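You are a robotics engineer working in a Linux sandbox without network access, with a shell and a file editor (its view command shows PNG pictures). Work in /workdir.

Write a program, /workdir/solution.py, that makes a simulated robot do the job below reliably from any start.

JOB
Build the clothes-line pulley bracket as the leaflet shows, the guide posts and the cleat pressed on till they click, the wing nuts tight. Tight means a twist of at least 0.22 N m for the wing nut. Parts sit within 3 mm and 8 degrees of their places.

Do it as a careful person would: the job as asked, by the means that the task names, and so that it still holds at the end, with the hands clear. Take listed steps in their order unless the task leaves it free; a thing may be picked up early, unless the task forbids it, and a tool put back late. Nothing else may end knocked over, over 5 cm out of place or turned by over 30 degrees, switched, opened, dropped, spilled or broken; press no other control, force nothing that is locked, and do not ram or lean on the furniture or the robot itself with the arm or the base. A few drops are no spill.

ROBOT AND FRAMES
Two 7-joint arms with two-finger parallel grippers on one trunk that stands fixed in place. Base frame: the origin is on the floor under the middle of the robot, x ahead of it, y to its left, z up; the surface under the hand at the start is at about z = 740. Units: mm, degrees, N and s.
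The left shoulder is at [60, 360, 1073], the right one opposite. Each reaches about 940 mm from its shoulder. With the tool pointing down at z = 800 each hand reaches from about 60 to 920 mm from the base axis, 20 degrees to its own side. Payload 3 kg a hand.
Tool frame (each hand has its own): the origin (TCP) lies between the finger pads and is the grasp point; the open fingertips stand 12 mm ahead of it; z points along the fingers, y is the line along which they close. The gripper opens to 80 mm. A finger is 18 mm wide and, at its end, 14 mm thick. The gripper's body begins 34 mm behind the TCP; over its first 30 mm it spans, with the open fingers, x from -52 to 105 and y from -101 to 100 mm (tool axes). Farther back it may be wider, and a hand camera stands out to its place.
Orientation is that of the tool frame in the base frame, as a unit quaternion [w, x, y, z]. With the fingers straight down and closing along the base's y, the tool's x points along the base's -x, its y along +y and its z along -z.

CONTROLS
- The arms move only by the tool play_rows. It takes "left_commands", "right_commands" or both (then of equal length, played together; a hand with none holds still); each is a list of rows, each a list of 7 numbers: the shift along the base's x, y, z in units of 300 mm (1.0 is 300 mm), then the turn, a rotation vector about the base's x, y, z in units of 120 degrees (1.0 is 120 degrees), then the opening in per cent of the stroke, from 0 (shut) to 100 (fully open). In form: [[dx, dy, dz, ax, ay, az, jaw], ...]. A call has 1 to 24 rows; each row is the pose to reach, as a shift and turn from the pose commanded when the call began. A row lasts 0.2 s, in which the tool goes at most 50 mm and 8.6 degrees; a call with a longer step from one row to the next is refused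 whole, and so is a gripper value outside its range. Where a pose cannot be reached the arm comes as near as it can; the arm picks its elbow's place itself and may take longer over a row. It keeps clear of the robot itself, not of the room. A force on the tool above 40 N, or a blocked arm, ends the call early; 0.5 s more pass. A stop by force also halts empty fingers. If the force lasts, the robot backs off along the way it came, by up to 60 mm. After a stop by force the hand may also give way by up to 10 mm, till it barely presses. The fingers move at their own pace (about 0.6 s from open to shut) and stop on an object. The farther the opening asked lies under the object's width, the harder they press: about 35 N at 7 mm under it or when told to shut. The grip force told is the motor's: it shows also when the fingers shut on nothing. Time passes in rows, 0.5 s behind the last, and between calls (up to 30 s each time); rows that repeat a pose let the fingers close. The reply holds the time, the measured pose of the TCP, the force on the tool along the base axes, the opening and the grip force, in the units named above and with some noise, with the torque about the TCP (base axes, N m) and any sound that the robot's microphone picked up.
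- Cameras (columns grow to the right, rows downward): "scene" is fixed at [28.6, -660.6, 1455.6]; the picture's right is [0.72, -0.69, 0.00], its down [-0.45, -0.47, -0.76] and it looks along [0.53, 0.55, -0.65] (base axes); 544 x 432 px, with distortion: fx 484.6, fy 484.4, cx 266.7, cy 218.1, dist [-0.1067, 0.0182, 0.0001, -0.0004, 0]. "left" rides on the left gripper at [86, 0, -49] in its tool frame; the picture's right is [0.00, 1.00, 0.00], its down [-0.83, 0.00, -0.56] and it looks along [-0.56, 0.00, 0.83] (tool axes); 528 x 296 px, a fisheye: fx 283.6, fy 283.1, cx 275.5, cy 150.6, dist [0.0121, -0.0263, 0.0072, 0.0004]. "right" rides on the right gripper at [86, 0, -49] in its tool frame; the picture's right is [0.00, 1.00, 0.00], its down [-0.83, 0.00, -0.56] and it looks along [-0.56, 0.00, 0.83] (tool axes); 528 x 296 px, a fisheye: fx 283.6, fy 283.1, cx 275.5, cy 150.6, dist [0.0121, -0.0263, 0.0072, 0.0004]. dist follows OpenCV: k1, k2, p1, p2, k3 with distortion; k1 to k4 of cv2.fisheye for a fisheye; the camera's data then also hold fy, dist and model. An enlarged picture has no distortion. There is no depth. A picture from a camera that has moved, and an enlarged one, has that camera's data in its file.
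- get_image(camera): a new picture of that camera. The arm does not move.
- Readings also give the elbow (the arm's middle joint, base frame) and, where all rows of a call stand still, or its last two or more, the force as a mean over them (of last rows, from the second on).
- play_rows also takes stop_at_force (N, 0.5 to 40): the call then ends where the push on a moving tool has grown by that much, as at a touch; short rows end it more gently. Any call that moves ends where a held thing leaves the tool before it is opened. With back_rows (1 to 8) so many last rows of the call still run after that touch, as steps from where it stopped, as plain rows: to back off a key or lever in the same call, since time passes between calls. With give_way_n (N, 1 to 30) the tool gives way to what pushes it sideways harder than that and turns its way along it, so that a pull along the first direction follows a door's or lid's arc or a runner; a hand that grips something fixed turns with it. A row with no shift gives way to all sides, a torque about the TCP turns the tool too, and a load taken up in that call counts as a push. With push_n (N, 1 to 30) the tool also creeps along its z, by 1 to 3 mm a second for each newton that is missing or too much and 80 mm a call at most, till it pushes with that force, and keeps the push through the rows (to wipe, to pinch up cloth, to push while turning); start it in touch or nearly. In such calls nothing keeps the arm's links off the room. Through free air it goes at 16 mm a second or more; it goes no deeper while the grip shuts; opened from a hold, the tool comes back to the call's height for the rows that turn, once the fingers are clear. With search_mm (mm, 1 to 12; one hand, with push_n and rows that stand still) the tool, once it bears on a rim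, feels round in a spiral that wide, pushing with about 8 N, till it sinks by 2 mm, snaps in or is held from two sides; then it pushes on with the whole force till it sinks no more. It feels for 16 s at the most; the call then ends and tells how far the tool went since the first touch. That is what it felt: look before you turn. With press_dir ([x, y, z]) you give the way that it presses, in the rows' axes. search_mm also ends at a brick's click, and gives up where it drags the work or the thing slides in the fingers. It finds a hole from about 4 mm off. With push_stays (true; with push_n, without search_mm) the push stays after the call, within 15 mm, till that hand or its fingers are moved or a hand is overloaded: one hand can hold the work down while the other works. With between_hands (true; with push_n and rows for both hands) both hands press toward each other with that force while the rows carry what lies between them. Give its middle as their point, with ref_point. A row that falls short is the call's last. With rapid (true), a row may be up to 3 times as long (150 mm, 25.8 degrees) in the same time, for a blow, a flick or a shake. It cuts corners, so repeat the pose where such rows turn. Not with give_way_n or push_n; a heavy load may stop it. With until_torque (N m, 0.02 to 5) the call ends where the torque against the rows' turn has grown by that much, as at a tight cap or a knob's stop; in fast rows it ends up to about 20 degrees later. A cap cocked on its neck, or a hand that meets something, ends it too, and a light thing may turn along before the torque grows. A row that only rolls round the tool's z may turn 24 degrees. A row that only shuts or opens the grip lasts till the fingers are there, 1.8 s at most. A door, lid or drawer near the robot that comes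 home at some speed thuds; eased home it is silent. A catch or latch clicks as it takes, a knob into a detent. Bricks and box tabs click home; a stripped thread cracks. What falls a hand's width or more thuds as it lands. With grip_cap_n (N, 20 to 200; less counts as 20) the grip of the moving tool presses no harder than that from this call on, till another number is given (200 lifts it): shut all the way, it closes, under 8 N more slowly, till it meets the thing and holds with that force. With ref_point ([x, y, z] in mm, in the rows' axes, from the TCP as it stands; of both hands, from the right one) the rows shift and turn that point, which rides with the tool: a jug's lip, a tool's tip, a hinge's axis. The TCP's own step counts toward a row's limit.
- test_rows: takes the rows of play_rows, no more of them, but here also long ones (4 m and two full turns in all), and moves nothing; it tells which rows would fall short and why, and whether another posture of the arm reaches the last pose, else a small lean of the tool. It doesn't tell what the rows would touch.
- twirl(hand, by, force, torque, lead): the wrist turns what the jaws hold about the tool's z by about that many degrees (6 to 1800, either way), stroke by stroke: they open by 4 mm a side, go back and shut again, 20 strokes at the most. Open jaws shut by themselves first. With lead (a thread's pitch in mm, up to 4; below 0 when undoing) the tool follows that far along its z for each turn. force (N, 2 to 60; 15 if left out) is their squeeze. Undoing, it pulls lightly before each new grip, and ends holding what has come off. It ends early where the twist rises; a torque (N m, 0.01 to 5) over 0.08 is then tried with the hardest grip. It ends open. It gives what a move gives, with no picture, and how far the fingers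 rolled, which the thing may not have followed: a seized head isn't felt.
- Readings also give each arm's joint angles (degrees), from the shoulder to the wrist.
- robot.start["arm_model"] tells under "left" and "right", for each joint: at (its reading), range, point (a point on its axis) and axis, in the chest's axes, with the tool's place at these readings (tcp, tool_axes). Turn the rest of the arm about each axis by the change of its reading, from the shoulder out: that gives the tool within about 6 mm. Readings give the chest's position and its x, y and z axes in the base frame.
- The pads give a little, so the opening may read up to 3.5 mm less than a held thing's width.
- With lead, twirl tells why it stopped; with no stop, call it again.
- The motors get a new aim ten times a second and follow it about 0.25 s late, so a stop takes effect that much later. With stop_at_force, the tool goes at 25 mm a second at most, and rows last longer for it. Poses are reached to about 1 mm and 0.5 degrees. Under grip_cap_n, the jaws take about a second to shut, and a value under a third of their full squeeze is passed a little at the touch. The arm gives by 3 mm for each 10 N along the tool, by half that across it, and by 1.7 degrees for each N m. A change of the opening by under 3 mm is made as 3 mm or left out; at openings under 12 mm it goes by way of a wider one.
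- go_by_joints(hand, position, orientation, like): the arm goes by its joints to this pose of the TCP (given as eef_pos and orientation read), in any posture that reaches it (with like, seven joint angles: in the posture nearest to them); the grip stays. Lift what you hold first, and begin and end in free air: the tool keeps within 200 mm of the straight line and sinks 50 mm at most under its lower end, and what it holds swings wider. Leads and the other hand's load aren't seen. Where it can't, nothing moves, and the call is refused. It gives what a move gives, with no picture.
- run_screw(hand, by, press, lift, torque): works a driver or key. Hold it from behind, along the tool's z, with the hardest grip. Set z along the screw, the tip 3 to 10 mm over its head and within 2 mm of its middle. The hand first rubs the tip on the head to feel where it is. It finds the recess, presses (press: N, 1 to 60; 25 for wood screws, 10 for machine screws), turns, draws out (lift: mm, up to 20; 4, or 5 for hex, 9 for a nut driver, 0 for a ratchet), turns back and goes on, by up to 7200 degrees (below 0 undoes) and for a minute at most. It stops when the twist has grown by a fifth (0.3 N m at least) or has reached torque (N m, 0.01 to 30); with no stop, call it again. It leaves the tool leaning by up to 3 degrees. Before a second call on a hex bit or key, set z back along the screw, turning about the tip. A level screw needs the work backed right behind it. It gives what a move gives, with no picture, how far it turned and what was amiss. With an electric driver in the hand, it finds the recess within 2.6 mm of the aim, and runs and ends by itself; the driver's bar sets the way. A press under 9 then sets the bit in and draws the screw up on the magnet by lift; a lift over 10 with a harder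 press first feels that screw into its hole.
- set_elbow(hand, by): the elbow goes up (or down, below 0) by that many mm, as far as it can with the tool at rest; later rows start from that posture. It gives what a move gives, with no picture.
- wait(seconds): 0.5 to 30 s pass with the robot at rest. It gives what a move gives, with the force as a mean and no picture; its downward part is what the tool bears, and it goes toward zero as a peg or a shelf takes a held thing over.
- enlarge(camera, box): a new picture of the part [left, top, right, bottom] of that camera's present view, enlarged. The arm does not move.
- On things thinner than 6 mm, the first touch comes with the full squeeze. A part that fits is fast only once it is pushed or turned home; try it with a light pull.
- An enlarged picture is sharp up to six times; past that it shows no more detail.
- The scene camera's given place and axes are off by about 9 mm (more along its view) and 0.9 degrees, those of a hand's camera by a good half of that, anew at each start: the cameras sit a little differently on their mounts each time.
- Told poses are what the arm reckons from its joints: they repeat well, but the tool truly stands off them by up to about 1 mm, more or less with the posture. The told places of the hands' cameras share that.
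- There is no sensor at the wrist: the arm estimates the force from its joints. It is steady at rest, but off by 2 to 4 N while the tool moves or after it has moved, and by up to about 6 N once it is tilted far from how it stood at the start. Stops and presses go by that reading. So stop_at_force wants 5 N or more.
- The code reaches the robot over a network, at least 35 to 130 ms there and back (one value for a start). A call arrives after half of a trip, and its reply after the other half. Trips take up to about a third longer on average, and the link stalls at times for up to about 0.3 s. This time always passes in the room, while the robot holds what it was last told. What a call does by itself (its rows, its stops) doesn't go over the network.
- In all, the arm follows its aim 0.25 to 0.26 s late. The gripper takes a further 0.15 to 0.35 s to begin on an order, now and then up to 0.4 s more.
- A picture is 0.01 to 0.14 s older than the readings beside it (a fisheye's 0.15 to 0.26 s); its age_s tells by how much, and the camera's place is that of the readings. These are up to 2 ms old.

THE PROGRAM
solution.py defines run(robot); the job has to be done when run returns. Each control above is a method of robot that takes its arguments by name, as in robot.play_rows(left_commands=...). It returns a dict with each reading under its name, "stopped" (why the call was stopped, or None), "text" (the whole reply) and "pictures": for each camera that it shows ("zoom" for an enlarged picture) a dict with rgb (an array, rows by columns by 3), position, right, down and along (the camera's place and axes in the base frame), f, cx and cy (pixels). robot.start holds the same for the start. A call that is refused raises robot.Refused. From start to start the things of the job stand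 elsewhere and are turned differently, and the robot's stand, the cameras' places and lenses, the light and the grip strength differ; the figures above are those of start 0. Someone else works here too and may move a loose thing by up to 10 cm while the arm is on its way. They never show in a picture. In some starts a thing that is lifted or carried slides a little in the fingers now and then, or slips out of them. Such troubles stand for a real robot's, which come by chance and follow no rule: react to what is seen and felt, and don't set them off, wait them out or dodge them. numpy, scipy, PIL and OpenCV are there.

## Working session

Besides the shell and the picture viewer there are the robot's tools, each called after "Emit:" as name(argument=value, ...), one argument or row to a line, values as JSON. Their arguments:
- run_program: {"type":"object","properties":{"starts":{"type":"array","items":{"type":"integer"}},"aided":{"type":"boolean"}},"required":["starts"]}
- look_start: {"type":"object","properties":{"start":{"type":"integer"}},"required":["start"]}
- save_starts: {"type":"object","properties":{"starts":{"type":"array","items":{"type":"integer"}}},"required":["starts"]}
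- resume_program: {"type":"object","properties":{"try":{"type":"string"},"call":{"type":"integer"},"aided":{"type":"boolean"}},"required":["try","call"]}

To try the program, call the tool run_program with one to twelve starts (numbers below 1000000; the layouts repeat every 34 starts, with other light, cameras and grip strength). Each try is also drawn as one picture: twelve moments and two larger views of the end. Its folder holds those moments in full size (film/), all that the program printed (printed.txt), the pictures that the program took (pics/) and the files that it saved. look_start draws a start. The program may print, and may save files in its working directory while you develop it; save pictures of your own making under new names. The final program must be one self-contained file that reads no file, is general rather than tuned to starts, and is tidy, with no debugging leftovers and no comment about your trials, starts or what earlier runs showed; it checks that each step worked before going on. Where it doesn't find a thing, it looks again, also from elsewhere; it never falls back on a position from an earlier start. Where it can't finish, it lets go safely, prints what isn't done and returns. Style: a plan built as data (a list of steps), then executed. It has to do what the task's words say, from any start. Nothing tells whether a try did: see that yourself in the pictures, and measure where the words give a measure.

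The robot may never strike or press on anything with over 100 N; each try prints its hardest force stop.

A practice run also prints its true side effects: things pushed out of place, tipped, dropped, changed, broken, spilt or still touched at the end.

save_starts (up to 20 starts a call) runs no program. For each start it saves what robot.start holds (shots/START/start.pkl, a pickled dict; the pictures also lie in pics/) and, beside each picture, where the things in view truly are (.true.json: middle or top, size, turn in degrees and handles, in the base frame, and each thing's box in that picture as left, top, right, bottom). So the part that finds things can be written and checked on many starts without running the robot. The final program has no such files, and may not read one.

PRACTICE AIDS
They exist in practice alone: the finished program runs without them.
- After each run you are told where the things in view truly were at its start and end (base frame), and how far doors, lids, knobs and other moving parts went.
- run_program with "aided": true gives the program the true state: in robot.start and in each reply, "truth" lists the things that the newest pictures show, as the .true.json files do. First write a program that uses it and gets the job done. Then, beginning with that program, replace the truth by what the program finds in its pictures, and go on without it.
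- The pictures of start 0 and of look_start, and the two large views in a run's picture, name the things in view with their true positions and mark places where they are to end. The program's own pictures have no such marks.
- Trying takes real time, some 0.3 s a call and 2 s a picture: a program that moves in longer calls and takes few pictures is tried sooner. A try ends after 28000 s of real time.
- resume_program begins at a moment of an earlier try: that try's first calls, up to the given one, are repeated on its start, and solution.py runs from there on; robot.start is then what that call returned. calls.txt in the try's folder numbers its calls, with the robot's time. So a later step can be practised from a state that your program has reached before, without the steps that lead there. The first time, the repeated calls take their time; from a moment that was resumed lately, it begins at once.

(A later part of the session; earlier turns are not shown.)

```bash
cd /workdir; cat src/20_shapes* src/25_plan* src/40_arm*
```

```text
# ---------------------------------------------------------------- shapes

def box(xs, ys, zs):
    return np.array([(x, y, z) for x in xs for y in ys for z in zs], float)


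def ring(radius, z, x=0.0, sides=32):
    angles = np.arange(sides) * 2 * math.pi / sides
    return np.c_[x + radius * np.cos(angles), radius * np.sin(angles), np.full(sides, float(z))]


def arc(radius):
    return [radius * toward(angle)[:2] for angle in np.linspace(0, 90, 5)]


def lathe(*profile, x=0.0, sides=32):
    return np.vstack([ring(radius, z, x, sides) for radius, z in profile])


def slab(outline, thickness):
    return np.array([(x, side * thickness / 2, z) for x, z in outline for side in (-1, 1)], float)


class Shape:
    """Convex pieces and the mouths of their holes, as points along every edge."""

    def __init__(self, pieces, mouths=(), spacing=1.0):
        self.pieces = pieces
        self.corners = np.vstack(pieces)
        self.faces = []
        rows = []
        for index, corners in enumerate(pieces):
            hull = ConvexHull(corners)
            self.faces.append(np.unique(hull.equations.round(5), axis=0))
            for face, neighbours in enumerate(hull.neighbors):
                for other in neighbours[neighbours > face]:
                    sides = hull.equations[[face, other], :3]
                    if sides[0] @ sides[1] < 0.9999:
                        ends = corners[np.intersect1d(hull.simplices[face], hull.simplices[other])]
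                        rows += self._along(*ends, sides, index, sides[0] @ sides[1] < 0.5, spacing)
        for loop, up in mouths:
            for start, end in zip(loop, np.roll(loop, 1, axis=0)):
                rows += self._along(start, end, [up * EZ, up * EZ], -1, True, spacing)
        points, tangents, sides, owners, sharp, weights = (np.array(column) for column in zip(*rows))
        keep = np.ones(len(points), bool)
        for index, faces in enumerate(self.faces):
            buried = (points @ faces[:, :3].T + faces[:, 3]).max(1) < 0.05
            keep &= ~buried | (owners == index) | (owners < 0)
        self.points, self.tangents, self.sides = points[keep], tangents[keep], sides[keep]
        self.sharp, self.weights = sharp[keep], weights[keep]

    @staticmethod
    def _along(start, end, sides, owner, sharp, spacing):
        span = length(end - start)
        count = max(1, round(span / spacing))
        return [(start + (end - start) * (k + 0.5) / count, (end - start) / span, sides, owner, sharp,
                 span / count / spacing) for k in range(count)]

    def hides(self, points, eye):
        hidden = np.zeros(len(points), bool)
        for faces in self.faces:
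            depth = points @ faces[:, :3].T + faces[:, 3] + 0.1
            rate = (eye - points) @ faces[:, :3].T
            crossing = -depth / np.where(np.abs(rate) < 1e-9, 1e-9, rate)
            enters = np.where(rate < 0, crossing, 0).max(1)
            hidden |= np.maximum(enters, 0) < np.where(rate >= 0, crossing, 1).min(1)
        return hidden

    def edges(self, eye):
        """Points, tangents and weights of the edges seen from `eye`; creases count less than outlines."""
        facing = np.einsum("ijk,ik->ij", self.sides, eye - self.points) > 0
        outline = facing[:, 0] != facing[:, 1]
        seen = np.flatnonzero(outline | (facing[:, 0] & self.sharp))
        seen = seen[~self.hides(self.points[seen], eye)]
        return self.points[seen], self.tangents[seen], self.weights[seen] * np.where(outline[seen], 1.0, 0.4)


# The bracket's frame: origin on the table under the middle peg, x toward the free end.
DECK, PEG_TOP, STUD_TOP, TONGUE_TOP = 19.5, 30.5, 60.8, 29.0
PEGS, STUDS, TONGUE = (-80.0, 0.0, 80.0), (-120.0, -40.0, 40.0, 120.0), 176.0
WING = [(7, 1.9), (10.4, 1.9), (19.7, 13.3), (19.7, 17), (18.3, 20.2), (16.5, 21), (12.8, 21), (7, 11.6)]
TONGUE_SIDE = [(3.5, DECK), (3.5, TONGUE_TOP - 2), (2.4, TONGUE_TOP)]
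HORN = [(12, 16), (27.6, 22.2), (27.6, 25.5)]


def mirrored(outline):
    return [(-x, z) for x, z in outline]


SHAPES = {
    "post": Shape([lathe((7, 0), (7, 20.6), (6.6, 21))]),
    "bush": Shape([lathe((11, 0), (11, 2.2), (10.5, 2.7)), lathe((7, 2.7), (7, 20.6), (5.9, 22))],
                  [(ring(4.35, 22), 1)]),
    "pulley": Shape([lathe((25.9, 0), (25.9, 2.7), (20, 8.5)), lathe((20, 8.5), (25.9, 14.3), (25.9, 16.9))],
                    [(ring(radius, z), up) for radius in (8.5, 22.1) for z, up in ((17, 1), (-0.1, -1))], 1.5),
    "bar": Shape([box((-140, 140), (-12.5, 12.5), (0, 8))], [(ring(4.65, 8, x, 16), 1) for x in STUDS], 1.5),
    "nut": Shape([lathe((8.4, 0), (8.4, 10.3), (7.6, 11.1)), slab(WING, 3.7), slab(mirrored(WING), 3.7)],
                 [(ring(4.1, 11.1), 1), (ring(5.1, 0), -1)]),
    "cleat": Shape([box((-12.5, 12.5), (-7.5, 7.5), (0, 16)), slab(HORN + mirrored(HORN), 12.8)]),
    "bracket": Shape([
        np.vstack([box((-195, 195), (-16 - out, 16 + out), (1.6 - up, DECK - 1.7 + up)) for out, up in arc(1.6)]),
        box((195, 198), (-17, 17), (0.5, DECK - 0.5)),
        box((-200, -195), (-50, 50), (0, 62)),
        slab([(-195, DECK), (-172, DECK), (-195, 47)], 4),
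        shift(TONGUE)[:3, 3] + slab(TONGUE_SIDE + mirrored(TONGUE_SIDE), 16),
        *[lathe((3.5, DECK), (3.5, PEG_TOP - 1), (2.45, PEG_TOP), x=x, sides=16) for x in PEGS],
        *[lathe((3.95, DECK), (3.95, STUD_TOP - 1.45), (3, STUD_TOP), x=x, sides=16) for x in STUDS],
    ], spacing=1.5),
    "rest": Shape([box((x - 6, x + 6), (-24, 24), (0, 14)) for x in (-80, 80)], spacing=5),
    "leaflet": Shape([slab([(0, 0), (0, 2), (160, 300), (163, 299), (4, 0)], 417)], spacing=6),
}


@dataclass(frozen=True)
class Kind:
    """A sort of loose part; its frame is the one that it has when fitted, z up from its foot."""
    colour: str
    rests: tuple            # turns from upright in which it can lie still
    widths: tuple           # between the pads along its x, y and z; None where it cannot be gripped
    round: bool
    waists: tuple           # where along z the pads take it: upright, lying and upside down
    steady: float           # it rights itself when let go at this lean
    likeness: float         # the least merit with which a close look counts as showing it


UP, SIDE, OVER = (0, 0, 0), (90, 0, 0), (180, 0, 0)
KINDS = {
    "post": Kind("grey", (UP, SIDE), (14, 14, 21), True, (14, 19, 7), 16, 0.73),
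    "bush": Kind("brass", (UP, (101, 0, 0), OVER), (14, 14, 23), True, (14.5, 20, 7), 30, 0.7),
    "pulley": Kind("green", (UP, SIDE), (52, 52, 17), True, (9, 14, 7), 35, 0.7),
    "bar": Kind("grey", (UP,), (None, 25, None), False, (4, 4, 4), 10, 0.6),
    "nut": Kind("grey", (UP, SIDE, (120, 0, 0), OVER), (39.5, None, 15.5), False, (16, 19.5, 7), 22, 0.62),
    "cleat": Kind("red", (UP, SIDE, OVER), (55, None, 25.5), False, (25, 25, 3), 15, 0.7),
}


def on_table(name, pose):
    """The pose let down till the shape touches the table."""
    return raised(pose, TABLE - carry(pose, SHAPES[name].corners)[:, 2].min())


def middle_of(name, pose):
    return carry(pose, (SHAPES[name].corners.min(0) + SHAPES[name].corners.max(0)) / 2)


def resting_poses(name, place, step):
    """Every way in which the part can lie with its middle over the place."""
    kind, poses = KINDS[name], []
    for rest in kind.rests:
        span = 360 if rest not in (UP, OVER) else step if kind.round else 180
        for yaw in range(0, span, step):
            pose = turn(z=yaw) @ turn(*rest)
            poses.append(on_table(name, shift(*(place - middle_of(name, pose))) @ pose))
    return poses


# ---------------------------------------------------------------- the plan

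@dataclass(frozen=True)
class Step:
    name: str
    x: float            # along the bracket
    z: float            # height of the part's foot when it is home
    top: float          # height of what it has to pass over
    entry: float        # height at which it meets what holds it
    bite: float         # it is surely on when it has sunk this much further
    finish: str
    yaw: float = 0.0

    @property
    def seat(self):
        return shift(self.x, 0, self.z) @ turn(z=self.yaw)


PLAN = [
    *[Step("post", x, DECK, PEG_TOP, PEG_TOP, 4, "press") for x in PEGS],
    *[Step("bush", x, DECK, STUD_TOP, STUD_TOP, 5, "lay") for x in STUDS],
    *[Step("pulley", x, DECK + 2.7, STUD_TOP, DECK + 22, 5, "lay") for x in STUDS],
    Step("bar", 0, DECK + 22, STUD_TOP, STUD_TOP, 5, "lay"),
    *[Step("nut", x, DECK + 30, STUD_TOP, STUD_TOP, 0.5, "tighten") for x in STUDS],
    Step("cleat", TONGUE, DECK + 0.6, TONGUE_TOP, TONGUE_TOP, 4, "press", 90),
]


@lru_cache(maxsize=4)
def assembly(steps):
    """The bracket with these steps done; nuts are left out, as their wings may stand any way."""
    fitted = [carry(step.seat, piece) for step in steps if step.name != "nut" for piece in SHAPES[step.name].pieces]
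    return Shape(SHAPES["bracket"].pieces + fitted, spacing=1.5)


# ---------------------------------------------------------------- one arm

def skin(corners, spacing):
    """Points all over the hull of the corners."""
    points = []
    for triangle in corners[ConvexHull(corners).simplices]:
        count = math.ceil(max(length(side) for side in triangle - np.roll(triangle, 1, axis=0)) / spacing * 2)
        shares = np.array([(a, b, count - a - b) for a in range(count + 1) for b in range(count + 1 - a)])
        points.append(shares @ triangle / count)
    points = np.vstack(points)
    _, firsts = np.unique(np.round(points / spacing), axis=0, return_index=True)
    return np.vstack([corners, points[firsts]])


PAD = np.vstack([box((-8.72, 8.72), (0, 9.46), (-5.49,)),
                 *(box((-4.31 - out, 4.31 + out), (0, 9.46), (7.59 + up,)) for out, up in arc(4.41))])
STEM = np.vstack([box((-9, 9), (8, 17), (-5.5,)), box((-12, 12), (12, 38), (-36,))])
FINGER = [box((-9, 9), (0, 14), (-6, 12)), STEM]
FINGER_SKIN = np.vstack([skin(piece, 4) for piece in FINGER])
HAND_SKIN = np.vstack([
    skin(np.vstack([box((-x, x), (-y, y), zs) for x, y, zs in
                    ((16, 94, [-34]), (20, 70, [-34]), (17, 100, [-40]), (24, 103, [-55, -100]), (33, 55, [-65]))]), 6),
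    skin(box((-52, 0), (-16, 16), (-45, -100)), 6),
    skin(box((-42, 42), (-95, 95), (-100, -140)), 14),
    skin(slab([(70, -56), (91, -44), (101, -53), (106, -62), (118, -80), (90, -100), (40, -115)], 46), 9),
    skin(np.vstack([lathe((58, -115), (58, -275), sides=12), lathe((70, -130), (70, -200), x=20, sides=12)]), 25),
])


def both_fingers(points, opening):
    one = points + (0, opening / 2, 0)
    return [one, one * (1, -1, 1)]


@lru_cache(maxsize=None)
def fingers_shape(opening):
    """The fingers, a little too large, for hiding what lies behind them."""
    grown = [piece + 0.6 * np.sign(piece - piece.mean(0)) for piece in FINGER]
    return Shape([side for piece in grown for side in both_fingers(piece, opening)], spacing=50)


@lru_cache(maxsize=None)
def hand_skin(opening):
    return np.vstack([HAND_SKIN, *both_fingers(FINGER_SKIN, opening)])


@lru_cache(maxsize=None)
def floor_for(tilt, slant, opening):
    """The lowest height of the TCP at which the hand stays off the table."""
    return TABLE + 1.2 - carry(tool_pose((0, 0, 0), 0, tilt, slant), hand_skin(opening))[:, 2].min()


STIFFNESS = 2.6         # N for each mm that the hand is told to go past what it meets
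TWIST_GIVE = 1.7        # degrees for each N m


class Arm:
    def __init__(self, robot, hand, heard):
        start = robot.start
        self.robot, self.hand = robot, hand
        self.side = 1 if hand == "left" else -1
        chest = shift(*start["chest position"])
        chest[:3, :3] = np.array(start["chest axes"]).T
        self.kinematics = Kinematics(start["arm_model"][hand], chest)
        self.heard = heard
        self.settled = True
        self._note(start)
        self.aim = self.pose
        self.jaw = 80.0
        self.idle_twist = 0.0
        self.mount = np.zeros(6)
        self.lens = start["pictures"][hand]
        self.camera = inverse(self.pose) @ camera_pose(self.lens)

    def _note(self, reply):
        def reading(name):
            return np.array(reply[f"{self.hand}_{name}"], float)
        self.pose = shift(*reading("eef_pos"))
        self.pose[:3, :3] = Rotation.from_quat(np.roll(reading("orientation"), -1)).as_matrix()
        self.joints, self.force, self.moment = reading("joint angles"), reading("force"), reading("moment")
        self.width, self.squeeze = float(reading("gripper_width")), float(reading("grip_force"))
        self.heard += [line for line in reply["text"].splitlines() if line.startswith("heard")]
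        return reply

    def call(self, name, **arguments):
        self.settled = name == "wait"
        try:
            return self._note(getattr(self.robot, name)(**arguments))
        except self.robot.Refused as refusal:
            raise Refusal(f"the robot refused a move: {refusal}") from refusal

    def play(self, poses, **options):
        """Plays one row for each pose; True if the call ended early."""
        rows = [[*((place_of(pose) - place_of(self.aim)) / 300), *(turn_between(self.aim, pose) / 120),
                 self.jaw / 0.8] for pose in poses]
        reply = self.call("play_rows", **{f"{self.hand}_commands": np.array(rows).tolist()}, **options)
        stopped = bool(reply["stopped"]) or "out of reach" in reply["text"]
        self.aim = self.pose if stopped else poses[-1]
        if "push_n" in options:
            self.aim = raised(self.pose, -max(0.0, self.force[2]) / STIFFNESS)
        return stopped

    def glide(self, *poses, step=45.0, rest=0, **options):
        """Goes through the poses in straight lines."""
        path = [self.aim]
        for pose in poses:
            start = path[-1]
            change = np.r_[place_of(pose) - place_of(start), turn_between(start, pose)]
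            count = max(1, math.ceil(max(length(change[:3]) / step, length(change[3:]) / 8.2)))
            path += [nudged(start, change * (k + 1) / count) for k in range(count)]
        path += [path[-1]] * rest
        return any(self.play(path[first:first + 24], **options) for first in range(1, len(path), 24))

    def roll(self, angle, lift=0.0, axis=None, rest=0, **options):
        """Lifts the hand a little and then rolls it about an upright axis, by default through the TCP."""
        start, about = raised(self.aim, lift), shift(*(place_of(self.aim) if axis is None else axis))
        angles = np.linspace(0, angle, 1 + math.ceil(abs(angle) / 22.5))[0 if lift or not angle else 1:]
        return self.play([about @ turn(z=part) @ inverse(about) @ start for part in [*angles, *[angle] * rest]],
                         **options)

    def twist(self):
        """The torque against a clockwise roll, from the reading and from how far the wrist gives."""
        return (self.moment[2] + turn_between(self.aim, self.pose)[2] / TWIST_GIVE) / 2 - self.idle_twist

    def tare(self):
        """Counts the twist from what it reads after a small clockwise roll with nothing held."""
        self.play([self.aim @ turn(z=-3)] * 2 + [self.aim] * 5)
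        self.idle_twist += self.twist()

    def set_jaw(self, opening, **options):
        self.jaw = float(np.clip(opening, 0, 80))
        return self.play([self.aim], **options)

    def swing(self, pose, joints):
        """Goes to the pose by the joints, into the given posture."""
        orientation = np.roll(Rotation.from_matrix(pose[:3, :3]).as_quat(), 1)
        reply = self.call("go_by_joints", hand=self.hand, position=place_of(pose).tolist(),
                          orientation=orientation.tolist(), like=joints.tolist())
        self.aim = self.pose if reply["stopped"] else pose
        return reply["stopped"]

    def lens_pixel(self, x, y):
        """Where a direction (x, y, 1) in the camera's frame lies in its fisheye picture."""
        lens, radius = self.lens, math.hypot(x, y) + 1e-9
        angle = math.atan(radius)
        bent = angle * (1 + sum(k * angle ** (2 * n + 2) for n, k in enumerate(lens["dist"])))
        return lens["cx"] + lens["f"] * bent * x / radius, lens["cy"] + lens["fy"] * bent * y / radius

    def look(self, point, radius):
        """An enlarged picture that reaches about `radius` mm round the point, taken with the arm at rest."""
        if not self.settled:
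            self.call("wait", seconds=0.5)
        local = carry(inverse(self.pose @ self.camera @ nudged(np.eye(4), self.mount)), point)
        x, y, half = np.array([local[0], local[1], radius]) / max(local[2], 20.0)
        rows, columns = self.lens["rgb"].shape[:2]
        (left, one), (right, other) = self.lens_pixel(x - half, y), self.lens_pixel(x + half, y)
        row = np.clip((one + other) / 2, 5, rows - 5)
        frame = np.clip(left, 0, columns - 20), row - 5, np.clip(right, 20, columns), row + 5
        reply = self.robot.enlarge(camera=self.hand, box=[int(round(value)) for value in frame])
        return View(reply["pictures"]["zoom"], self.mount, [(fingers_shape(round(self.width)), self.pose)])

    def calibrate(self):
        """Learns how the camera sits, by looking at the pads."""
        sights = []
        for opening in (12, 44, 80):
            self.set_jaw(opening)
            view = self.look(carry(self.pose, (0, 0, 3)), opening / 2 + 27)
            view.on_hand = [(Shape(both_fingers(STEM, self.width), spacing=50), self.pose)]
            pads = Shape(both_fingers(PAD, self.width), spacing=0.5)
            sights.append(Sight(view, pads, lambda _, pose=self.pose: pose))
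        self.mount = camera_mount(sights)
```

```bash
cd /workdir; cat src/50_world*
```

```text
# ---------------------------------------------------------------- what stands where

class World:
    """The things on the table, and from them a map of heights that the hand has to stay above."""

    def __init__(self):
        self.grid = Grid(2.0)
        self.leaflet = self.bracket = self.rest = None
        self.berth = None       # where the bracket stood at first
        self.loose = []
        self.placed = None
        self.fitted = {}
        self.table = np.ones(self.grid.size, bool)
        self.clutter = np.zeros(self.grid.size, bool)
        self.bare = np.zeros(self.grid.size, bool)
        self.next_stands = {-1: math.inf, 1: math.inf}

    def things(self, without=None):
        """Shapes and poses of all that is known."""
        named = [("leaflet", self.leaflet), ("bracket", self.bracket), ("rest", self.rest),
                 *((step.name, self.bracket @ pose) for step, pose in self.fitted.items()),
                 *((part.name, part.pose) for part in self.loose if part is not without)]
        return [(SHAPES[name], pose) for name, pose in named if pose is not None]

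    def unsettled(self):
        """Where a part may be that is put on but not yet seen to be home."""
        step = self.placed
        if step is None or step.name == "nut":
            return []
        return [(SHAPES[step.name], raised(self.bracket @ step.seat, z)) for z in (0, min(8, step.entry - step.z))]

    def around(self, place, radius, without=None):
        """The known things that come within the radius of the place, and so may hide it."""
        def near(shape, pose):
            local = carry(inverse(pose), place)
            return length(local - np.clip(local, shape.corners.min(0), shape.corners.max(0))) < radius
        return [thing for thing in self.things(without) if near(*thing)]

    def read_table(self, views):
        """Finds the table's outline and what unknown things stand on it."""
        grid = self.grid
        wood, other = grid.tally(views, 0, self.things())
        plain = cv2.morphologyEx((wood > 0.5).astype(np.uint8), cv2.MORPH_OPEN, grid.disc(20))
        _, labels, stats, _ = cv2.connectedComponentsWithStats(plain)
        large = 1 + np.flatnonzero(stats[1:, cv2.CC_STAT_AREA] * grid.cell ** 2 > 150 ** 2)
        if not len(large):
            raise Trouble("the table was not seen")
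        outline = cv2.convexHull(cv2.findNonZero(np.isin(labels, large).astype(np.uint8)))
        table = cv2.fillConvexPoly(np.zeros(grid.size, np.uint8), outline, 1)
        strange = ((other > 0.5) & (wood < 0.5)).astype(np.uint8)
        self.table = table > 0
        self.clutter = cv2.morphologyEx(strange & cv2.erode(table, grid.disc(10)), cv2.MORPH_OPEN, grid.disc(4)) > 0
        for part in self.loose:
            self.clutter &= np.linalg.norm(grid.places - part.middle[:2], axis=2) > 55
        self.bare = cv2.erode(table, grid.disc(50)) > 0
        self.read_stands(wood > 0.5)

    def from_leaflet(self):
        """For each cell, how far it lies behind the leaflet's foot and how far to its side."""
        return np.moveaxis((self.grid.places - self.leaflet[:2, 3]) @ self.leaflet[:2, :2], -1, 0)

    def read_stands(self, wood):
        """Finds where other stands begin, in line with the leaflet: there is wood before them and none behind."""
        depth, across = self.from_leaflet()
        lanes = np.floor(across / 20)

        def wooden(near, far, least):
            cells = lanes[wood & (depth > near) & (depth < far)]
            return {lane for lane, count in zip(*np.unique(cells, return_counts=True)) if count > least}

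        taken = wooden(-120, -8, 0) - wooden(10, 60, 100)
        for border in (20 * lane for lane in taken if lane - 1 in taken and abs(lane) > 25):
            side = int(np.sign(border))
            self.next_stands[side] = min(self.next_stands[side], abs(border) - 45)

    def could_hold_part(self, place):
        """True on the table, but not behind the leaflet's face or amid unknown things."""
        local = carry(inverse(self.leaflet), place)
        rim = self.grid.index(place + ring(38, 0))
        return (self.table[self.grid.index(place)] and not (local[0] > 0 and abs(local[1]) < 213)
                and self.clutter[rim].mean() < 0.6)

    def heights(self, without=None, margin=4):
        grid = self.grid
        heights = np.where(self.clutter, 46, 0).astype(np.float32)
        for shape, pose in self.things(without):
            if shape is SHAPES["leaflet"]:
                continue
            for piece in shape.pieces:
                corners = carry(pose, piece)
                outline = cv2.convexHull(np.stack(grid.index(corners)[::-1], -1).astype(np.int32))
                covered = cv2.fillConvexPoly(np.zeros(grid.size, np.uint8), outline, 1) > 0
                heights[covered] = np.maximum(heights[covered], corners[:, 2].max() - TABLE)
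        if self.leaflet is not None:
            depth, across = self.from_leaflet()
            stand = (np.abs(across) < 211) | (across > self.next_stands[1]) | (-across > self.next_stands[-1])
            behind = stand & (depth > -2) & (depth < 200)
            heights[behind] = np.minimum(8 + 1.9 * depth[behind], 310)
        return Heights(grid, cv2.dilate(heights, grid.disc(margin)) + TABLE)


@dataclass
class Heights:
    grid: Grid
    tops: np.ndarray

    def gap(self, points):
        """How far the lowest of the points stays above the things; the bare table asks for less room."""
        tops = self.tops[self.grid.index(points)]
        return float((points[:, 2] - tops - np.where(tops > TABLE, 3, 0)).min())

    def hand_gap(self, pose, opening):
        return self.gap(carry(pose, hand_skin(round(opening))))

    def arm_gap(self, arm, joints, opening):
        pose, points, _ = arm.kinematics.forward(joints)
        forearm = [points[5] + share * (points[3] - points[5]) + ring(70, -50, sides=8) for share in (0, 0.3, 0.6)]
        return min(self.hand_gap(pose, opening), self.gap(np.vstack(forearm)))

    @cached_property
    def widened(self):
        return Heights(self.grid, cv2.dilate(self.tops, self.grid.disc(6)))

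    @cached_property
    def room(self):
        """For each cell, the distance to the nearest thing."""
        return self.grid.cell * cv2.distanceTransform((self.tops <= TABLE).astype(np.uint8), cv2.DIST_L2, 3)


# ---------------------------------------------------------------- choosing grips and places

CRUISE = TABLE + 150


@dataclass
class Reach:
    """A pose of a hand, with the postures at it and straight above it at cruising height."""
    arm: Arm
    pose: np.ndarray
    joints: np.ndarray
    above: np.ndarray
    cramped: bool = False

    @property
    def strain(self):
        return max(self.arm.kinematics.strain(joints) for joints in (self.joints, self.above)) + 25 * self.cramped


def cruising(pose):
    return raised(pose, max(0.0, CRUISE - pose[2, 3]))


def reach_for(arm, pose, opening, heights):
    """None unless the hand can come down to the pose without touching anything."""
    if heights.hand_gap(pose, opening) < 0:
        return None
    joints = arm.kinematics.posture(pose)
    above = None if joints is None else arm.kinematics.solve(cruising(pose), joints, relax=False)
    if above is None or min(joints[3], above[3]) < 38 or max(abs(joints[2]), abs(above[2])) > 75:
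        return None
    if heights.arm_gap(arm, joints, opening) < -0.5:
        return None
    return Reach(arm, pose, joints, above, heights.widened.hand_gap(pose, opening) < 0)


def easiest(options, enough=4):
    """Of (cost, Reach or None, ...) tuples in rising cost, the best among the first few that can be reached."""
    found = []
    for option in options:
        if option[1] is not None:
            found.append(option)
            if len(found) >= enough:
                break
    return min(found, key=lambda option: option[0] + option[1].strain, default=None)


@dataclass
class Grip:
    name: str
    pose: np.ndarray
    tilt: float
    slant: float
    width: float            # between the pads when they hold it as planned
    span: float             # the most that can be between them
    opening: int            # on the way down
    held: np.ndarray        # the part's pose in the tool's frame
    taken: np.ndarray       # the same when the fingers shut

    @property
    def cost(self):
        return 0.3 * abs(self.tilt) + abs(self.slant) + (0.8 * abs(self.held[0, 3]) if self.name == "bar" else 0)


def grips_on(name, pose, tilts, slants=(0,)):
    """Every grip that meets the part squarely."""
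    kind, lean = KINDS[name], lean_of(pose)
    waist = kind.waists[0 if lean < 45 else 1 if lean < 150 else 2]
    if not kind.round:
        closings = [(bearing(pose[:3, axis]), width, waist) for axis, width in enumerate(kind.widths[:2]) if width]
    elif 45 < lean < 135:
        closings = [(bearing(pose[:3, 2]) + 90, kind.widths[0], waist)]
    else:
        closings = [(angle, kind.widths[0], waist) for angle in range(0, 180, 15)]
    if 75 < lean < 105:
        closings.append((bearing(pose[:3, 2]), kind.widths[2], kind.widths[2] / 2))
    offsets = range(-32, 33, 8) if name == "bar" else [0]
    return [grip_at(name, pose, (x, 0, z), closing + side, tilt, slant, width, 15)
            for tilt in tilts for slant in slants for closing, width, z in closings
            for side in (-90, 90) for x in offsets]


def rough_grips_on(name, pose, tilts, short=0.0):
    """Tight grips from every side, good enough for carrying the part out of a corner."""
    middle, back = middle_of(name, pose), inverse(pose)
    grips = [grip_at(name, pose, carry(back, middle - short * toward(heading)), heading, tilt, 0, 0, 8)
             for tilt in tilts for heading in range(0, 360, 10)]
    return [grip for grip in grips if grip.opening < 75]


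def fingertip_grips_on(name, pose, tilts):
    """Grips that stop short of the part's middle, for what lies at the very end of the reach."""
    return rough_grips_on(name, pose, [tilt for tilt in tilts if tilt > 40], short=6.0)


def slanted_grips_on(name, pose, tilts):
    """Grips that lean the hand's wide body away from something tall, and still get both pads down to the part."""
    def higher_pad(grip):
        return max(carry(grip.pose, pad)[:, 2].min() for pad in both_fingers(PAD, grip.span))
    grips = grips_on(name, pose, tilts, (-20, -14, -8, 8, 14, 20))
    return [grip for grip in grips if higher_pad(grip) < middle_of(name, pose)[2] + 3]


def grip_at(name, pose, point, heading, tilt, slant, width, slack):
    tool = tool_pose(carry(pose, point), heading, tilt, slant) @ shift(z=-3)
    span = 2 * np.abs(carry(inverse(tool) @ pose, SHAPES[name].corners)[:, 1]).max()
    opening = round(span + slack)
    tool = raised(tool, max(0.0, floor_for(tilt, slant, opening) - tool[2, 3]))
    held = inverse(tool) @ pose
    return Grip(name, tool, tilt, slant, width, span, opening, held, held)


def turns_left(name, pose):
    """The quarter turns that the part is from standing upright."""
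    lean = lean_of(pose)
    if name == "pulley":
        lean = min(lean, 180 - lean)
    return 0 if lean <= KINDS[name].steady + 1 else 1 if lean < 110 else 2


def awkward(arm, pose):
    """A quick guess at how hard the pose is for the arm."""
    wrist = place_of(pose) - 207 * pose[:3, 2] - arm.kinematics.shoulder
    roll = abs(wrapped(bearing(pose[:3, 0]) - bearing(wrist) - 180))
    return 0.2 * max(0.0, length(wrist) - 650) + 0.08 * roll


def easiest_grip(arms, grips, heights, enough=6):
    """The (cost, Reach, Grip) that suits one of the arms best."""
    pairs = sorted(((awkward(arm, grip.pose) + grip.cost, arm, grip) for arm in arms for grip in grips),
                   key=lambda pair: pair[0])
    options = ((cost, reach_for(arm, grip.pose, grip.opening, heights), grip) for cost, arm, grip in pairs)
    return easiest(options, enough)


def stroke_start(reach, heights):
    """The same place with the wrist wound up for a clockwise stroke; None if the hand has no room to roll."""
    kinematics = reach.arm.kinematics
    sense = np.sign(kinematics.forward(reach.joints)[2][6, 2])
    for past_middle in (105, 90, 120):
        wound = (kinematics.low[6] + kinematics.high[6]) / 2 + sense * past_middle
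        pose = reach.pose @ turn(z=sense * (reach.joints[6] - wound))
        if all(heights.hand_gap(pose @ turn(z=angle), 52) >= 0 for angle in range(-25, 230, 15)):
            return Reach(reach.arm, pose, np.r_[reach.joints[:6], wound], np.r_[reach.above[:6], wound])
    return None


def setting_down(grip, tilt):
    """The tool's pose over the origin, heading 0, for letting go at that tilt; and how far the part then falls."""
    name, tool = grip.name, tool_pose((0, 0, 0), 0, tilt, grip.slant)
    part = tool @ grip.held
    tool = shift(*(place_of(on_table(name, part)) - place_of(part) - middle_of(name, part) * (1, 1, 0))) @ tool
    fall = max(0.0, floor_for(tilt, grip.slant, grip.opening) - tool[2, 3])
    return raised(tool, fall), fall


def tilt_for(grip, turns):
    """The tilt at which the part can be let go so many quarter turns (0 or 1) from upright, or None."""
    name, options = grip.name, []
    for tilt in range(-27, 61):
        tool, fall = setting_down(grip, tilt)
        lean = lean_of(tool @ grip.held)
        off = abs(lean - 90) if turns else min(lean, 180 - lean) if name == "pulley" else lean
        if off <= (25 if turns else KINDS[name].steady) and fall <= (9 if turns else 0.5):
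            options.append((off + 2 * fall + 0.6 * max(0, tilt - 56), tilt))
    return min(options)[1] if options else None


def turning_grips(name, pose):
    """The grips with which the part can be brought a quarter turn nearer to upright."""
    turns = turns_left(name, pose)
    tilts = ((), (-20, -27, -14), (55, 45, 20, 0))[turns]
    return [grip for grip in grips_on(name, pose, tilts) if tilt_for(grip, turns - 1) is not None]


def settled(name, pose):
    """The resting pose that the part falls into from this one."""
    poses = resting_poses(name, middle_of(name, pose), 5)
    axes = [2] if KINDS[name].round else [0, 2]
    return max(poses, key=lambda rest: rest[:3, 2] @ pose[:3, 2] + abs(rest[:3, axes[0]] @ pose[:3, axes[0]]))
```

```bash
cd /workdir; cat src/60_shop*
```

```text
# ---------------------------------------------------------------- the worker

PAD_PLAY = 4.5          # mm by which the opening may read less than the held part is wide


class Worker:
    def __init__(self, robot):
        self.heard = []
        self.arms = [Arm(robot, hand, self.heard) for hand in ("left", "right")]
        self.world = World()
        self.active = None
        self.grip = None
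        self.source = None      # where the held part was taken
        self.surveys = 0
        self.shunned = []

    # -------- getting about

    def rise(self, arm):
        """Straight up to cruising height."""
        if arm.aim[2, 3] < CRUISE - 1 and arm.glide(cruising(arm.aim)):
            raise self.hindered("was held back on its way up")

    def way_is_free(self, arm, start, end, heights):
        gaps = [heights.arm_gap(arm, start + share * (end - start), 80) for share in np.linspace(0, 1, 25)]
        return min(gaps) >= min(30, gaps[0] - 3, gaps[-1] - 3)

    def routes(self, arm, pose, joints):
        """Free lists of (pose, posture) that lead from where the arm now is to the goal, the plainest first."""
        heights, kinematics = self.world.heights(), arm.kinematics

        def drawn_back(end, posture):
            x, y, z = place_of(end)
            end = moved_to(end, (max(x - 120, min(x, 420)), y, max(z, CRUISE + 90)))
            return end, kinematics.solve(end, posture, relax=False)

        halts = [tool_pose((x, y * arm.side, CRUISE + 120), 180) for x, y in ((480, 150), (520, 300), (580, 40))]
        for halt in [None, *halts]:
            middle = [] if halt is None else [(halt, kinematics.posture(halt))]
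            for leave, arrive in ((0, 0), (1, 0), (0, 1), (1, 1)):
                stops = [drawn_back(arm.aim, arm.joints)] * leave + middle + [drawn_back(pose, joints)] * arrive
                route = [stop for stop in stops if stop[1] is not None] + [(pose, joints)]
                postures = [arm.joints] + [stop[1] for stop in route]
                if len(stops) == 3 or all(self.way_is_free(arm, *leg, heights) for leg in zip(postures, postures[1:])):
                    yield route

    def travel(self, arm, pose, joints):
        """Takes the first route that the robot accepts; True if the arm was stopped on it."""
        for route in self.routes(arm, pose, joints):
            try:
                return any(arm.swing(*stop) for stop in route)
            except Refusal:
                self.shunned.append(place_of(pose))
        raise Trouble("the arm found no way")

    def move(self, arm, pose, joints):
        """Up to cruising height and over to the pose, round the leaflet if need be."""
        self.rise(arm)
        near = length(place_of(pose) - place_of(arm.aim)) < 30 and np.abs(joints - arm.joints).max() < 15
        stopped = arm.glide(pose, rest=1) if near else self.travel(arm, pose, joints)
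        if stopped or length(place_of(pose) - place_of(arm.pose)) > 5:
            raise self.hindered("did not get through")

    def hindered(self, how):
        return Trouble(f"the {self.grip.name} slipped out" if self.grip and not self.holding() else f"the hand {how}")

    def park(self, arm):
        pose = tool_pose((330, 520 * arm.side, 1080), 180)
        self.move(arm, pose, arm.kinematics.posture(pose))

    def go(self, arm, pose, joints):
        """Moves the arm, with the other one out of its way."""
        if self.active is not arm:
            self.park(self.arms[arm is self.arms[0]])
            self.active = arm
        self.move(arm, pose, joints)

    def go_above(self, reach):
        self.go(reach.arm, cruising(reach.pose), reach.above)

    # -------- looking

    def viewpoint(self, place, headings):
        """A pose at cruising height from which the place is well in view, or None."""
        heights, options = self.world.heights(), []
        for arm in self.arms:
            inward = toward(bearing(arm.kinematics.shoulder - place))
            for rank, heading in enumerate(headings):
                for back, lift in ((0, 0), (40, 0), (80, 0), (120, 30), (170, 70)):
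                    pose = tool_pose(np.r_[(place + back * inward)[:2], CRUISE + lift], heading)
                    x, y, z = carry(inverse(pose @ arm.camera), place)
                    if abs(x) < 0.6 * z and -0.42 * z < y < 0.3 * z:
                        cost = awkward(arm, pose) + 0.3 * back + 4 * rank + 25 * (arm is not self.active)
                        options.append((cost, arm, pose))
        best = easiest(((cost, reach_for(arm, pose, 80, heights)) for cost, arm, pose in
                        sorted(options, key=lambda option: option[0])), enough=2)

    def face(self, place, headings):
        """Brings a hand's camera over the place; False if none can get there."""
        viewpoint = self.viewpoint(place, headings)
        if viewpoint:
            self.go_above(viewpoint)
        return viewpoint is not None

    def overview(self):
        """Pictures of the whole table from high up, each time from other places."""
        dx, dy, steeper = ((0, 0, 0), (-40, 70, 1), (20, -70, 0), (-20, -20, 1))[self.surveys % 4]
        self.surveys += 1
        views = []
        for arm in sorted(self.arms, key=lambda arm: arm is not self.active):
            middle = 275 * arm.side + dy
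            for x, tilt, far in ((530 + dx, 28, 480), (715, 12, 810) if steeper else (640 + dx, 5, 790)):
                pose = tool_pose((x, middle, 1110), 180, tilt)
                self.go(arm, pose, arm.kinematics.posture(pose))
                if not arm.mount.any():
                    arm.calibrate()
                arm.set_jaw(80)
                views += [arm.look((far, middle + across, TABLE), 240) for across in (-165, 165)]
        return views

    def survey(self):
        """Finds everything on the table anew."""
        world, views = self.world, self.overview()
        world.leaflet = find_leaflet(views)
        on = (*world.fitted, world.placed) if world.placed else tuple(world.fitted)
        world.bracket = find_bracket(views, world.leaflet, world.bracket, assembly(on))
        world.loose = []
        bar = None if any(step.name == "bar" for step in on) else find_bar(views, world.leaflet, world.bracket)
        if bar is not None:
            world.loose.append(Part("bar", bar))
            if world.rest is None and bar[2, 3] > TABLE + 7:
                world.rest = raised(bar, -14)
        world.read_table(views)
        wanted = sorted({step.name for step in PLAN if step not in world.fitted})
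        world.loose += find_parts(wanted, views, world.things(), world.could_hold_part)
        world.read_table(views)

    def measure(self, arm, part, reach):
        """Looks at the part from where the hand is; False if it is not there."""
        size = np.ptp(SHAPES[part.name].corners, axis=0).max() / 2
        view = arm.look(part.middle, size + reach + 14)
        others = self.world.around(part.middle, 70, without=part)
        if part.name == "bar":
            score, pose = identify_bar(view, part.pose, reach, others)
        else:
            score, _, pose = identify([part.name], view, part.middle, reach, others)
        if score < KINDS[part.name].likeness:
            return False
        if part.name == "post":
            pose = open_end_down(arm.look(middle_of("post", pose), 24), pose)
        part.pose, part.merit = pose, score
        return True

    def locate(self, name, near, part=None):
        """A loose part of that name, freshly measured from close by."""
        world = self.world
        candidates = [other for other in world.loose if other.name == name]
        candidates.sort(key=lambda other: (other is not part, other.merit < 0.68,
                                           turns_left(name, other.pose) * 300 + length(other.middle - near)))
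        for candidate in candidates:
            if not self.face(candidate.middle, (180, 150, -150, 110, -110)):
                continue
            if self.measure(self.active, candidate, 14):
                return candidate
            world.loose.remove(candidate)
            if candidate.merit > 0.78:
                raise Trouble(f"a {name} is no longer where it was")
        raise Trouble(f"no {name} was found")

    # -------- gripping and setting down

    @staticmethod
    def lower(arm, pose, slow=24.0, force=7.0):
        """Straight down to the pose, feeling its way for the last stretch; True if it met something."""
        start = raised(pose, min(slow, arm.aim[2, 3] - pose[2, 3]))
        return bool(arm.glide(start, rest=1) or arm.glide(pose, step=2.5, stop_at_force=force))

    def holding(self):
        arm = self.active
        return self.grip is not None and arm.squeeze > 8 and 1.5 < arm.width < self.grip.span + 2.5

    def let_go(self):
        if self.grip is not None:
            self.active.set_jaw(self.grip.opening)
            self.grip = None

    def pick(self, part, reach, grip, family=grips_on, play=PAD_PLAY):
        """Takes the part, after a last look from straight above the grip."""
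        arm = reach.arm
        self.go_above(reach)
        axis = part.pose[:3, 2]
        found = self.measure(arm, part, 8)
        alike = part.pose[:3, 2] @ axis
        if not found or (abs(alike) if part.name == "pulley" else alike) < 0.9:
            raise Trouble(f"the {part.name} is not where it was")
        planned = grip.pose
        grip = min(family(part.name, part.pose, [grip.tilt]),
                   key=lambda other: length(turn_between(other.pose, planned)) + apart(other.pose, planned))
        arm.set_jaw(grip.opening)
        if self.lower(arm, grip.pose) and arm.pose[2, 3] > grip.pose[2, 3] + 2:
            raise Trouble(f"the fingers met something over the {part.name}")
        x, _, z = carry(inverse(arm.pose), place_of(grip.pose))
        grip.held = grip.taken = shift(x, 0, z) @ grip.held
        arm.set_jaw(0)
        self.grip, self.source = grip, replace(reach, pose=grip.pose)
        if not self.holding() or arm.width < grip.width - play:
            self.let_go()
            raise Trouble(f"the fingers did not get the {part.name}")
        self.world.loose.remove(part)
        self.rise(arm)

    def check_grip(self):
        """Looks at the held part, and takes in how it has slid between the pads."""
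        arm, grip = self.active, self.grip
        if not self.holding():
            raise Trouble(f"the {grip.name} slipped out")
        pose = arm.pose @ grip.held
        view = arm.look(carry(arm.pose, (35, 0, 5)) if grip.name == "bar" else middle_of(grip.name, pose), 45)
        score, held = in_hand(grip.name, view, arm.pose, grip.taken)
        if score < 0.45 or arm.width < grip.width - PAD_PLAY:
            raise Trouble(f"the {grip.name} has slid in the fingers")
        grip.held = held

    def put(self, reach):
        """Sets the held part down on the table."""
        arm, grip = reach.arm, self.grip
        self.go_above(reach)
        if not self.holding():
            raise Trouble(f"the {grip.name} slipped out")
        self.lower(arm, raised(reach.pose, -0.3), force=6)
        part = Part(grip.name, settled(grip.name, arm.pose @ grip.held), merit=0.7)
        self.world.loose.append(part)
        self.let_go()
        self.rise(arm)
        return part

    def place_for(self, arm, grip, tilt, fitters, heights):
        """Where the arm can set the part down at that tilt, so that the next grip will be easy."""
        world, name = self.world, grip.name
        low, _ = setting_down(grip, tilt)
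        next_grips = turning_grips(name, settled(name, low @ grip.held))
        size = np.ptp(SHAPES[name].corners, axis=0).max() / 2
        places = world.grid.places[::12, ::12].reshape(-1, 2)
        cells = world.grid.index(places)
        roomy = world.bare[cells] & (heights.room[cells] > min(size, 30) + 32)
        options = []
        for place, room in zip(places[roomy], heights.room[cells][roomy]):
            beyond = min(length(place - other.kinematics.shoulder[:2]) for other in fitters) - 700
            cost = (0.03 * length(place - grip.pose[:2, 3]) + 0.02 * length(place - world.bracket[:2, 3])
                    + 0.3 * max(0.0, size + 70 - room) + min(max(0.0, beyond), 90.0)
                    + 60 * sum(length(place - other[:2]) < 90 for other in self.shunned))
            for heading in range(0, 360, 30):
                spot = shift(*place) @ turn(z=heading)
                options.append((cost + awkward(arm, spot @ low), spot))

        def checked(spot):
            cells = world.grid.index(carry(spot @ low @ grip.held, SHAPES[name].points))
            if heights.room[cells].min() < 12 or not world.bare[cells].all():
                return None
            reach = reach_for(arm, spot @ low, grip.opening, heights)
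            onward = (reach_for(other, spot @ then.pose, then.opening, heights)
                      for then in next_grips for other in self.arms)
            return reach if reach and (not next_grips or any(onward)) else None

        options.sort(key=lambda option: option[0])
        return easiest(((cost, checked(spot)) for cost, spot in options[:2500]), enough=6)

    def shift_part(self, part, fitters, family, grips, turning=False, margin=4):
        """Takes the part with one of the grips and sets it down in the open; None if no hand can."""
        heights, plans = self.world.heights(part, margin), []
        for arm in self.arms:
            taking = easiest_grip([arm], grips, heights)
            if taking:
                grip = taking[2]
                tilt = tilt_for(grip, turns_left(part.name, part.pose) - 1) if turning else grip.tilt
                leaving = self.place_for(arm, grip, tilt, fitters, heights)
                if leaving:
                    cost = sum(option[0] + option[1].strain for option in (taking, leaving))
                    plans.append((cost + 10 * (arm is not self.active), taking[1], grip, leaving[1]))
        if not plans:
            return None
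        _, taking, grip, leaving = min(plans, key=lambda plan: plan[0])
        self.pick(part, taking, grip, family, play=math.inf)
        return self.put(leaving)

    def carry_clear(self, part, fitters, margin=4):
        self.shunned.append(part.middle)
        for family in (grips_on, rough_grips_on, slanted_grips_on, fingertip_grips_on):
            grips = family(part.name, part.pose, (0, -10, 15, -20, 30, 45, 54))
            moved = self.shift_part(part, fitters, family, grips, margin=margin)
            if moved:
                return moved
        return None

    def rehandle(self, part, fitters):
        """Turns the part toward upright, or brings it into the open, or else clears a neighbour away."""
        turning = turning_grips(part.name, part.pose)
        moved = self.shift_part(part, fitters, grips_on, turning, turning=True) or self.carry_clear(part, fitters)
        if moved:
            return moved
        for other in sorted(self.world.loose, key=lambda other: length(other.middle - part.middle)):
            if other is not part and length(other.middle - part.middle) < 90 and self.carry_clear(other, self.arms):
                return part
        moved = self.carry_clear(part, fitters, margin=0)
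        if moved is None:
            raise Trouble(f"no hand can take the {part.name}")
        return moved

    def ways_to_fit(self, step):
        """For each arm that can fit the step's part, its easiest way."""
        heights = self.world.heights()
        grips = grips_on(step.name, self.world.bracket @ step.seat, [0])
        grips = [grip for grip in grips if heights.hand_gap(grip.pose, grip.opening + 10) >= 0] or grips
        ways = {arm: option[1] for arm in self.arms for option in [easiest_grip([arm], grips, heights)] if option}
        if step.finish == "tighten":
            ways = {arm: way for arm in ways for way in [stroke_start(ways[arm], heights)] if way}
        if not ways:
            raise Trouble(f"no hand reaches the {step.name}'s place")
        return ways

    def fetch(self, step):
        """Gets a part upright into a hand that can fit it; gives that hand's way to fit it."""
        world, ways, part = self.world, self.ways_to_fit(step), None
        for _ in range(6):
            part = self.locate(step.name, place_of(world.bracket @ step.seat), part)
            if turns_left(part.name, part.pose) == 0:
                heights, grips = world.heights(without=part), grips_on(part.name, part.pose, [0])
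                options = [(option[0] + option[1].strain + ways[arm].strain + 10 * (arm is not self.active), option)
                           for arm in ways for option in [easiest_grip([arm], grips, heights)] if option]
                if options:
                    _, reach, grip = min(options, key=lambda option: option[0])[1]
                    self.pick(part, reach, grip)
                    return ways[reach.arm]
            part = self.rehandle(part, list(ways))
        raise Trouble(f"the {step.name} could not be made ready")

    def free_hand(self):
        """Sets down what the hand holds, in the open or else where it was taken, and takes the hand up."""
        arm, grip = self.active, self.grip
        if self.holding():
            self.rise(arm)
            places = (self.place_for(arm, grip, tilt, self.arms, self.world.heights())
                      for tilt in (tilt_for(grip, 0), grip.tilt) if tilt is not None)
            self.put(next((place[1] for place in places if place), self.source))
        elif arm:
            self.let_go()
            self.rise(arm)

    def stand_clear(self):
        """Leaves the hands empty and away from the work."""
        for action in (self.free_hand, self.free_hand, lambda: self.park(self.active or self.arms[0])):
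            try:
                action()
            except MISHAPS as trouble:
                print(f"While clearing away: {trouble}")
```

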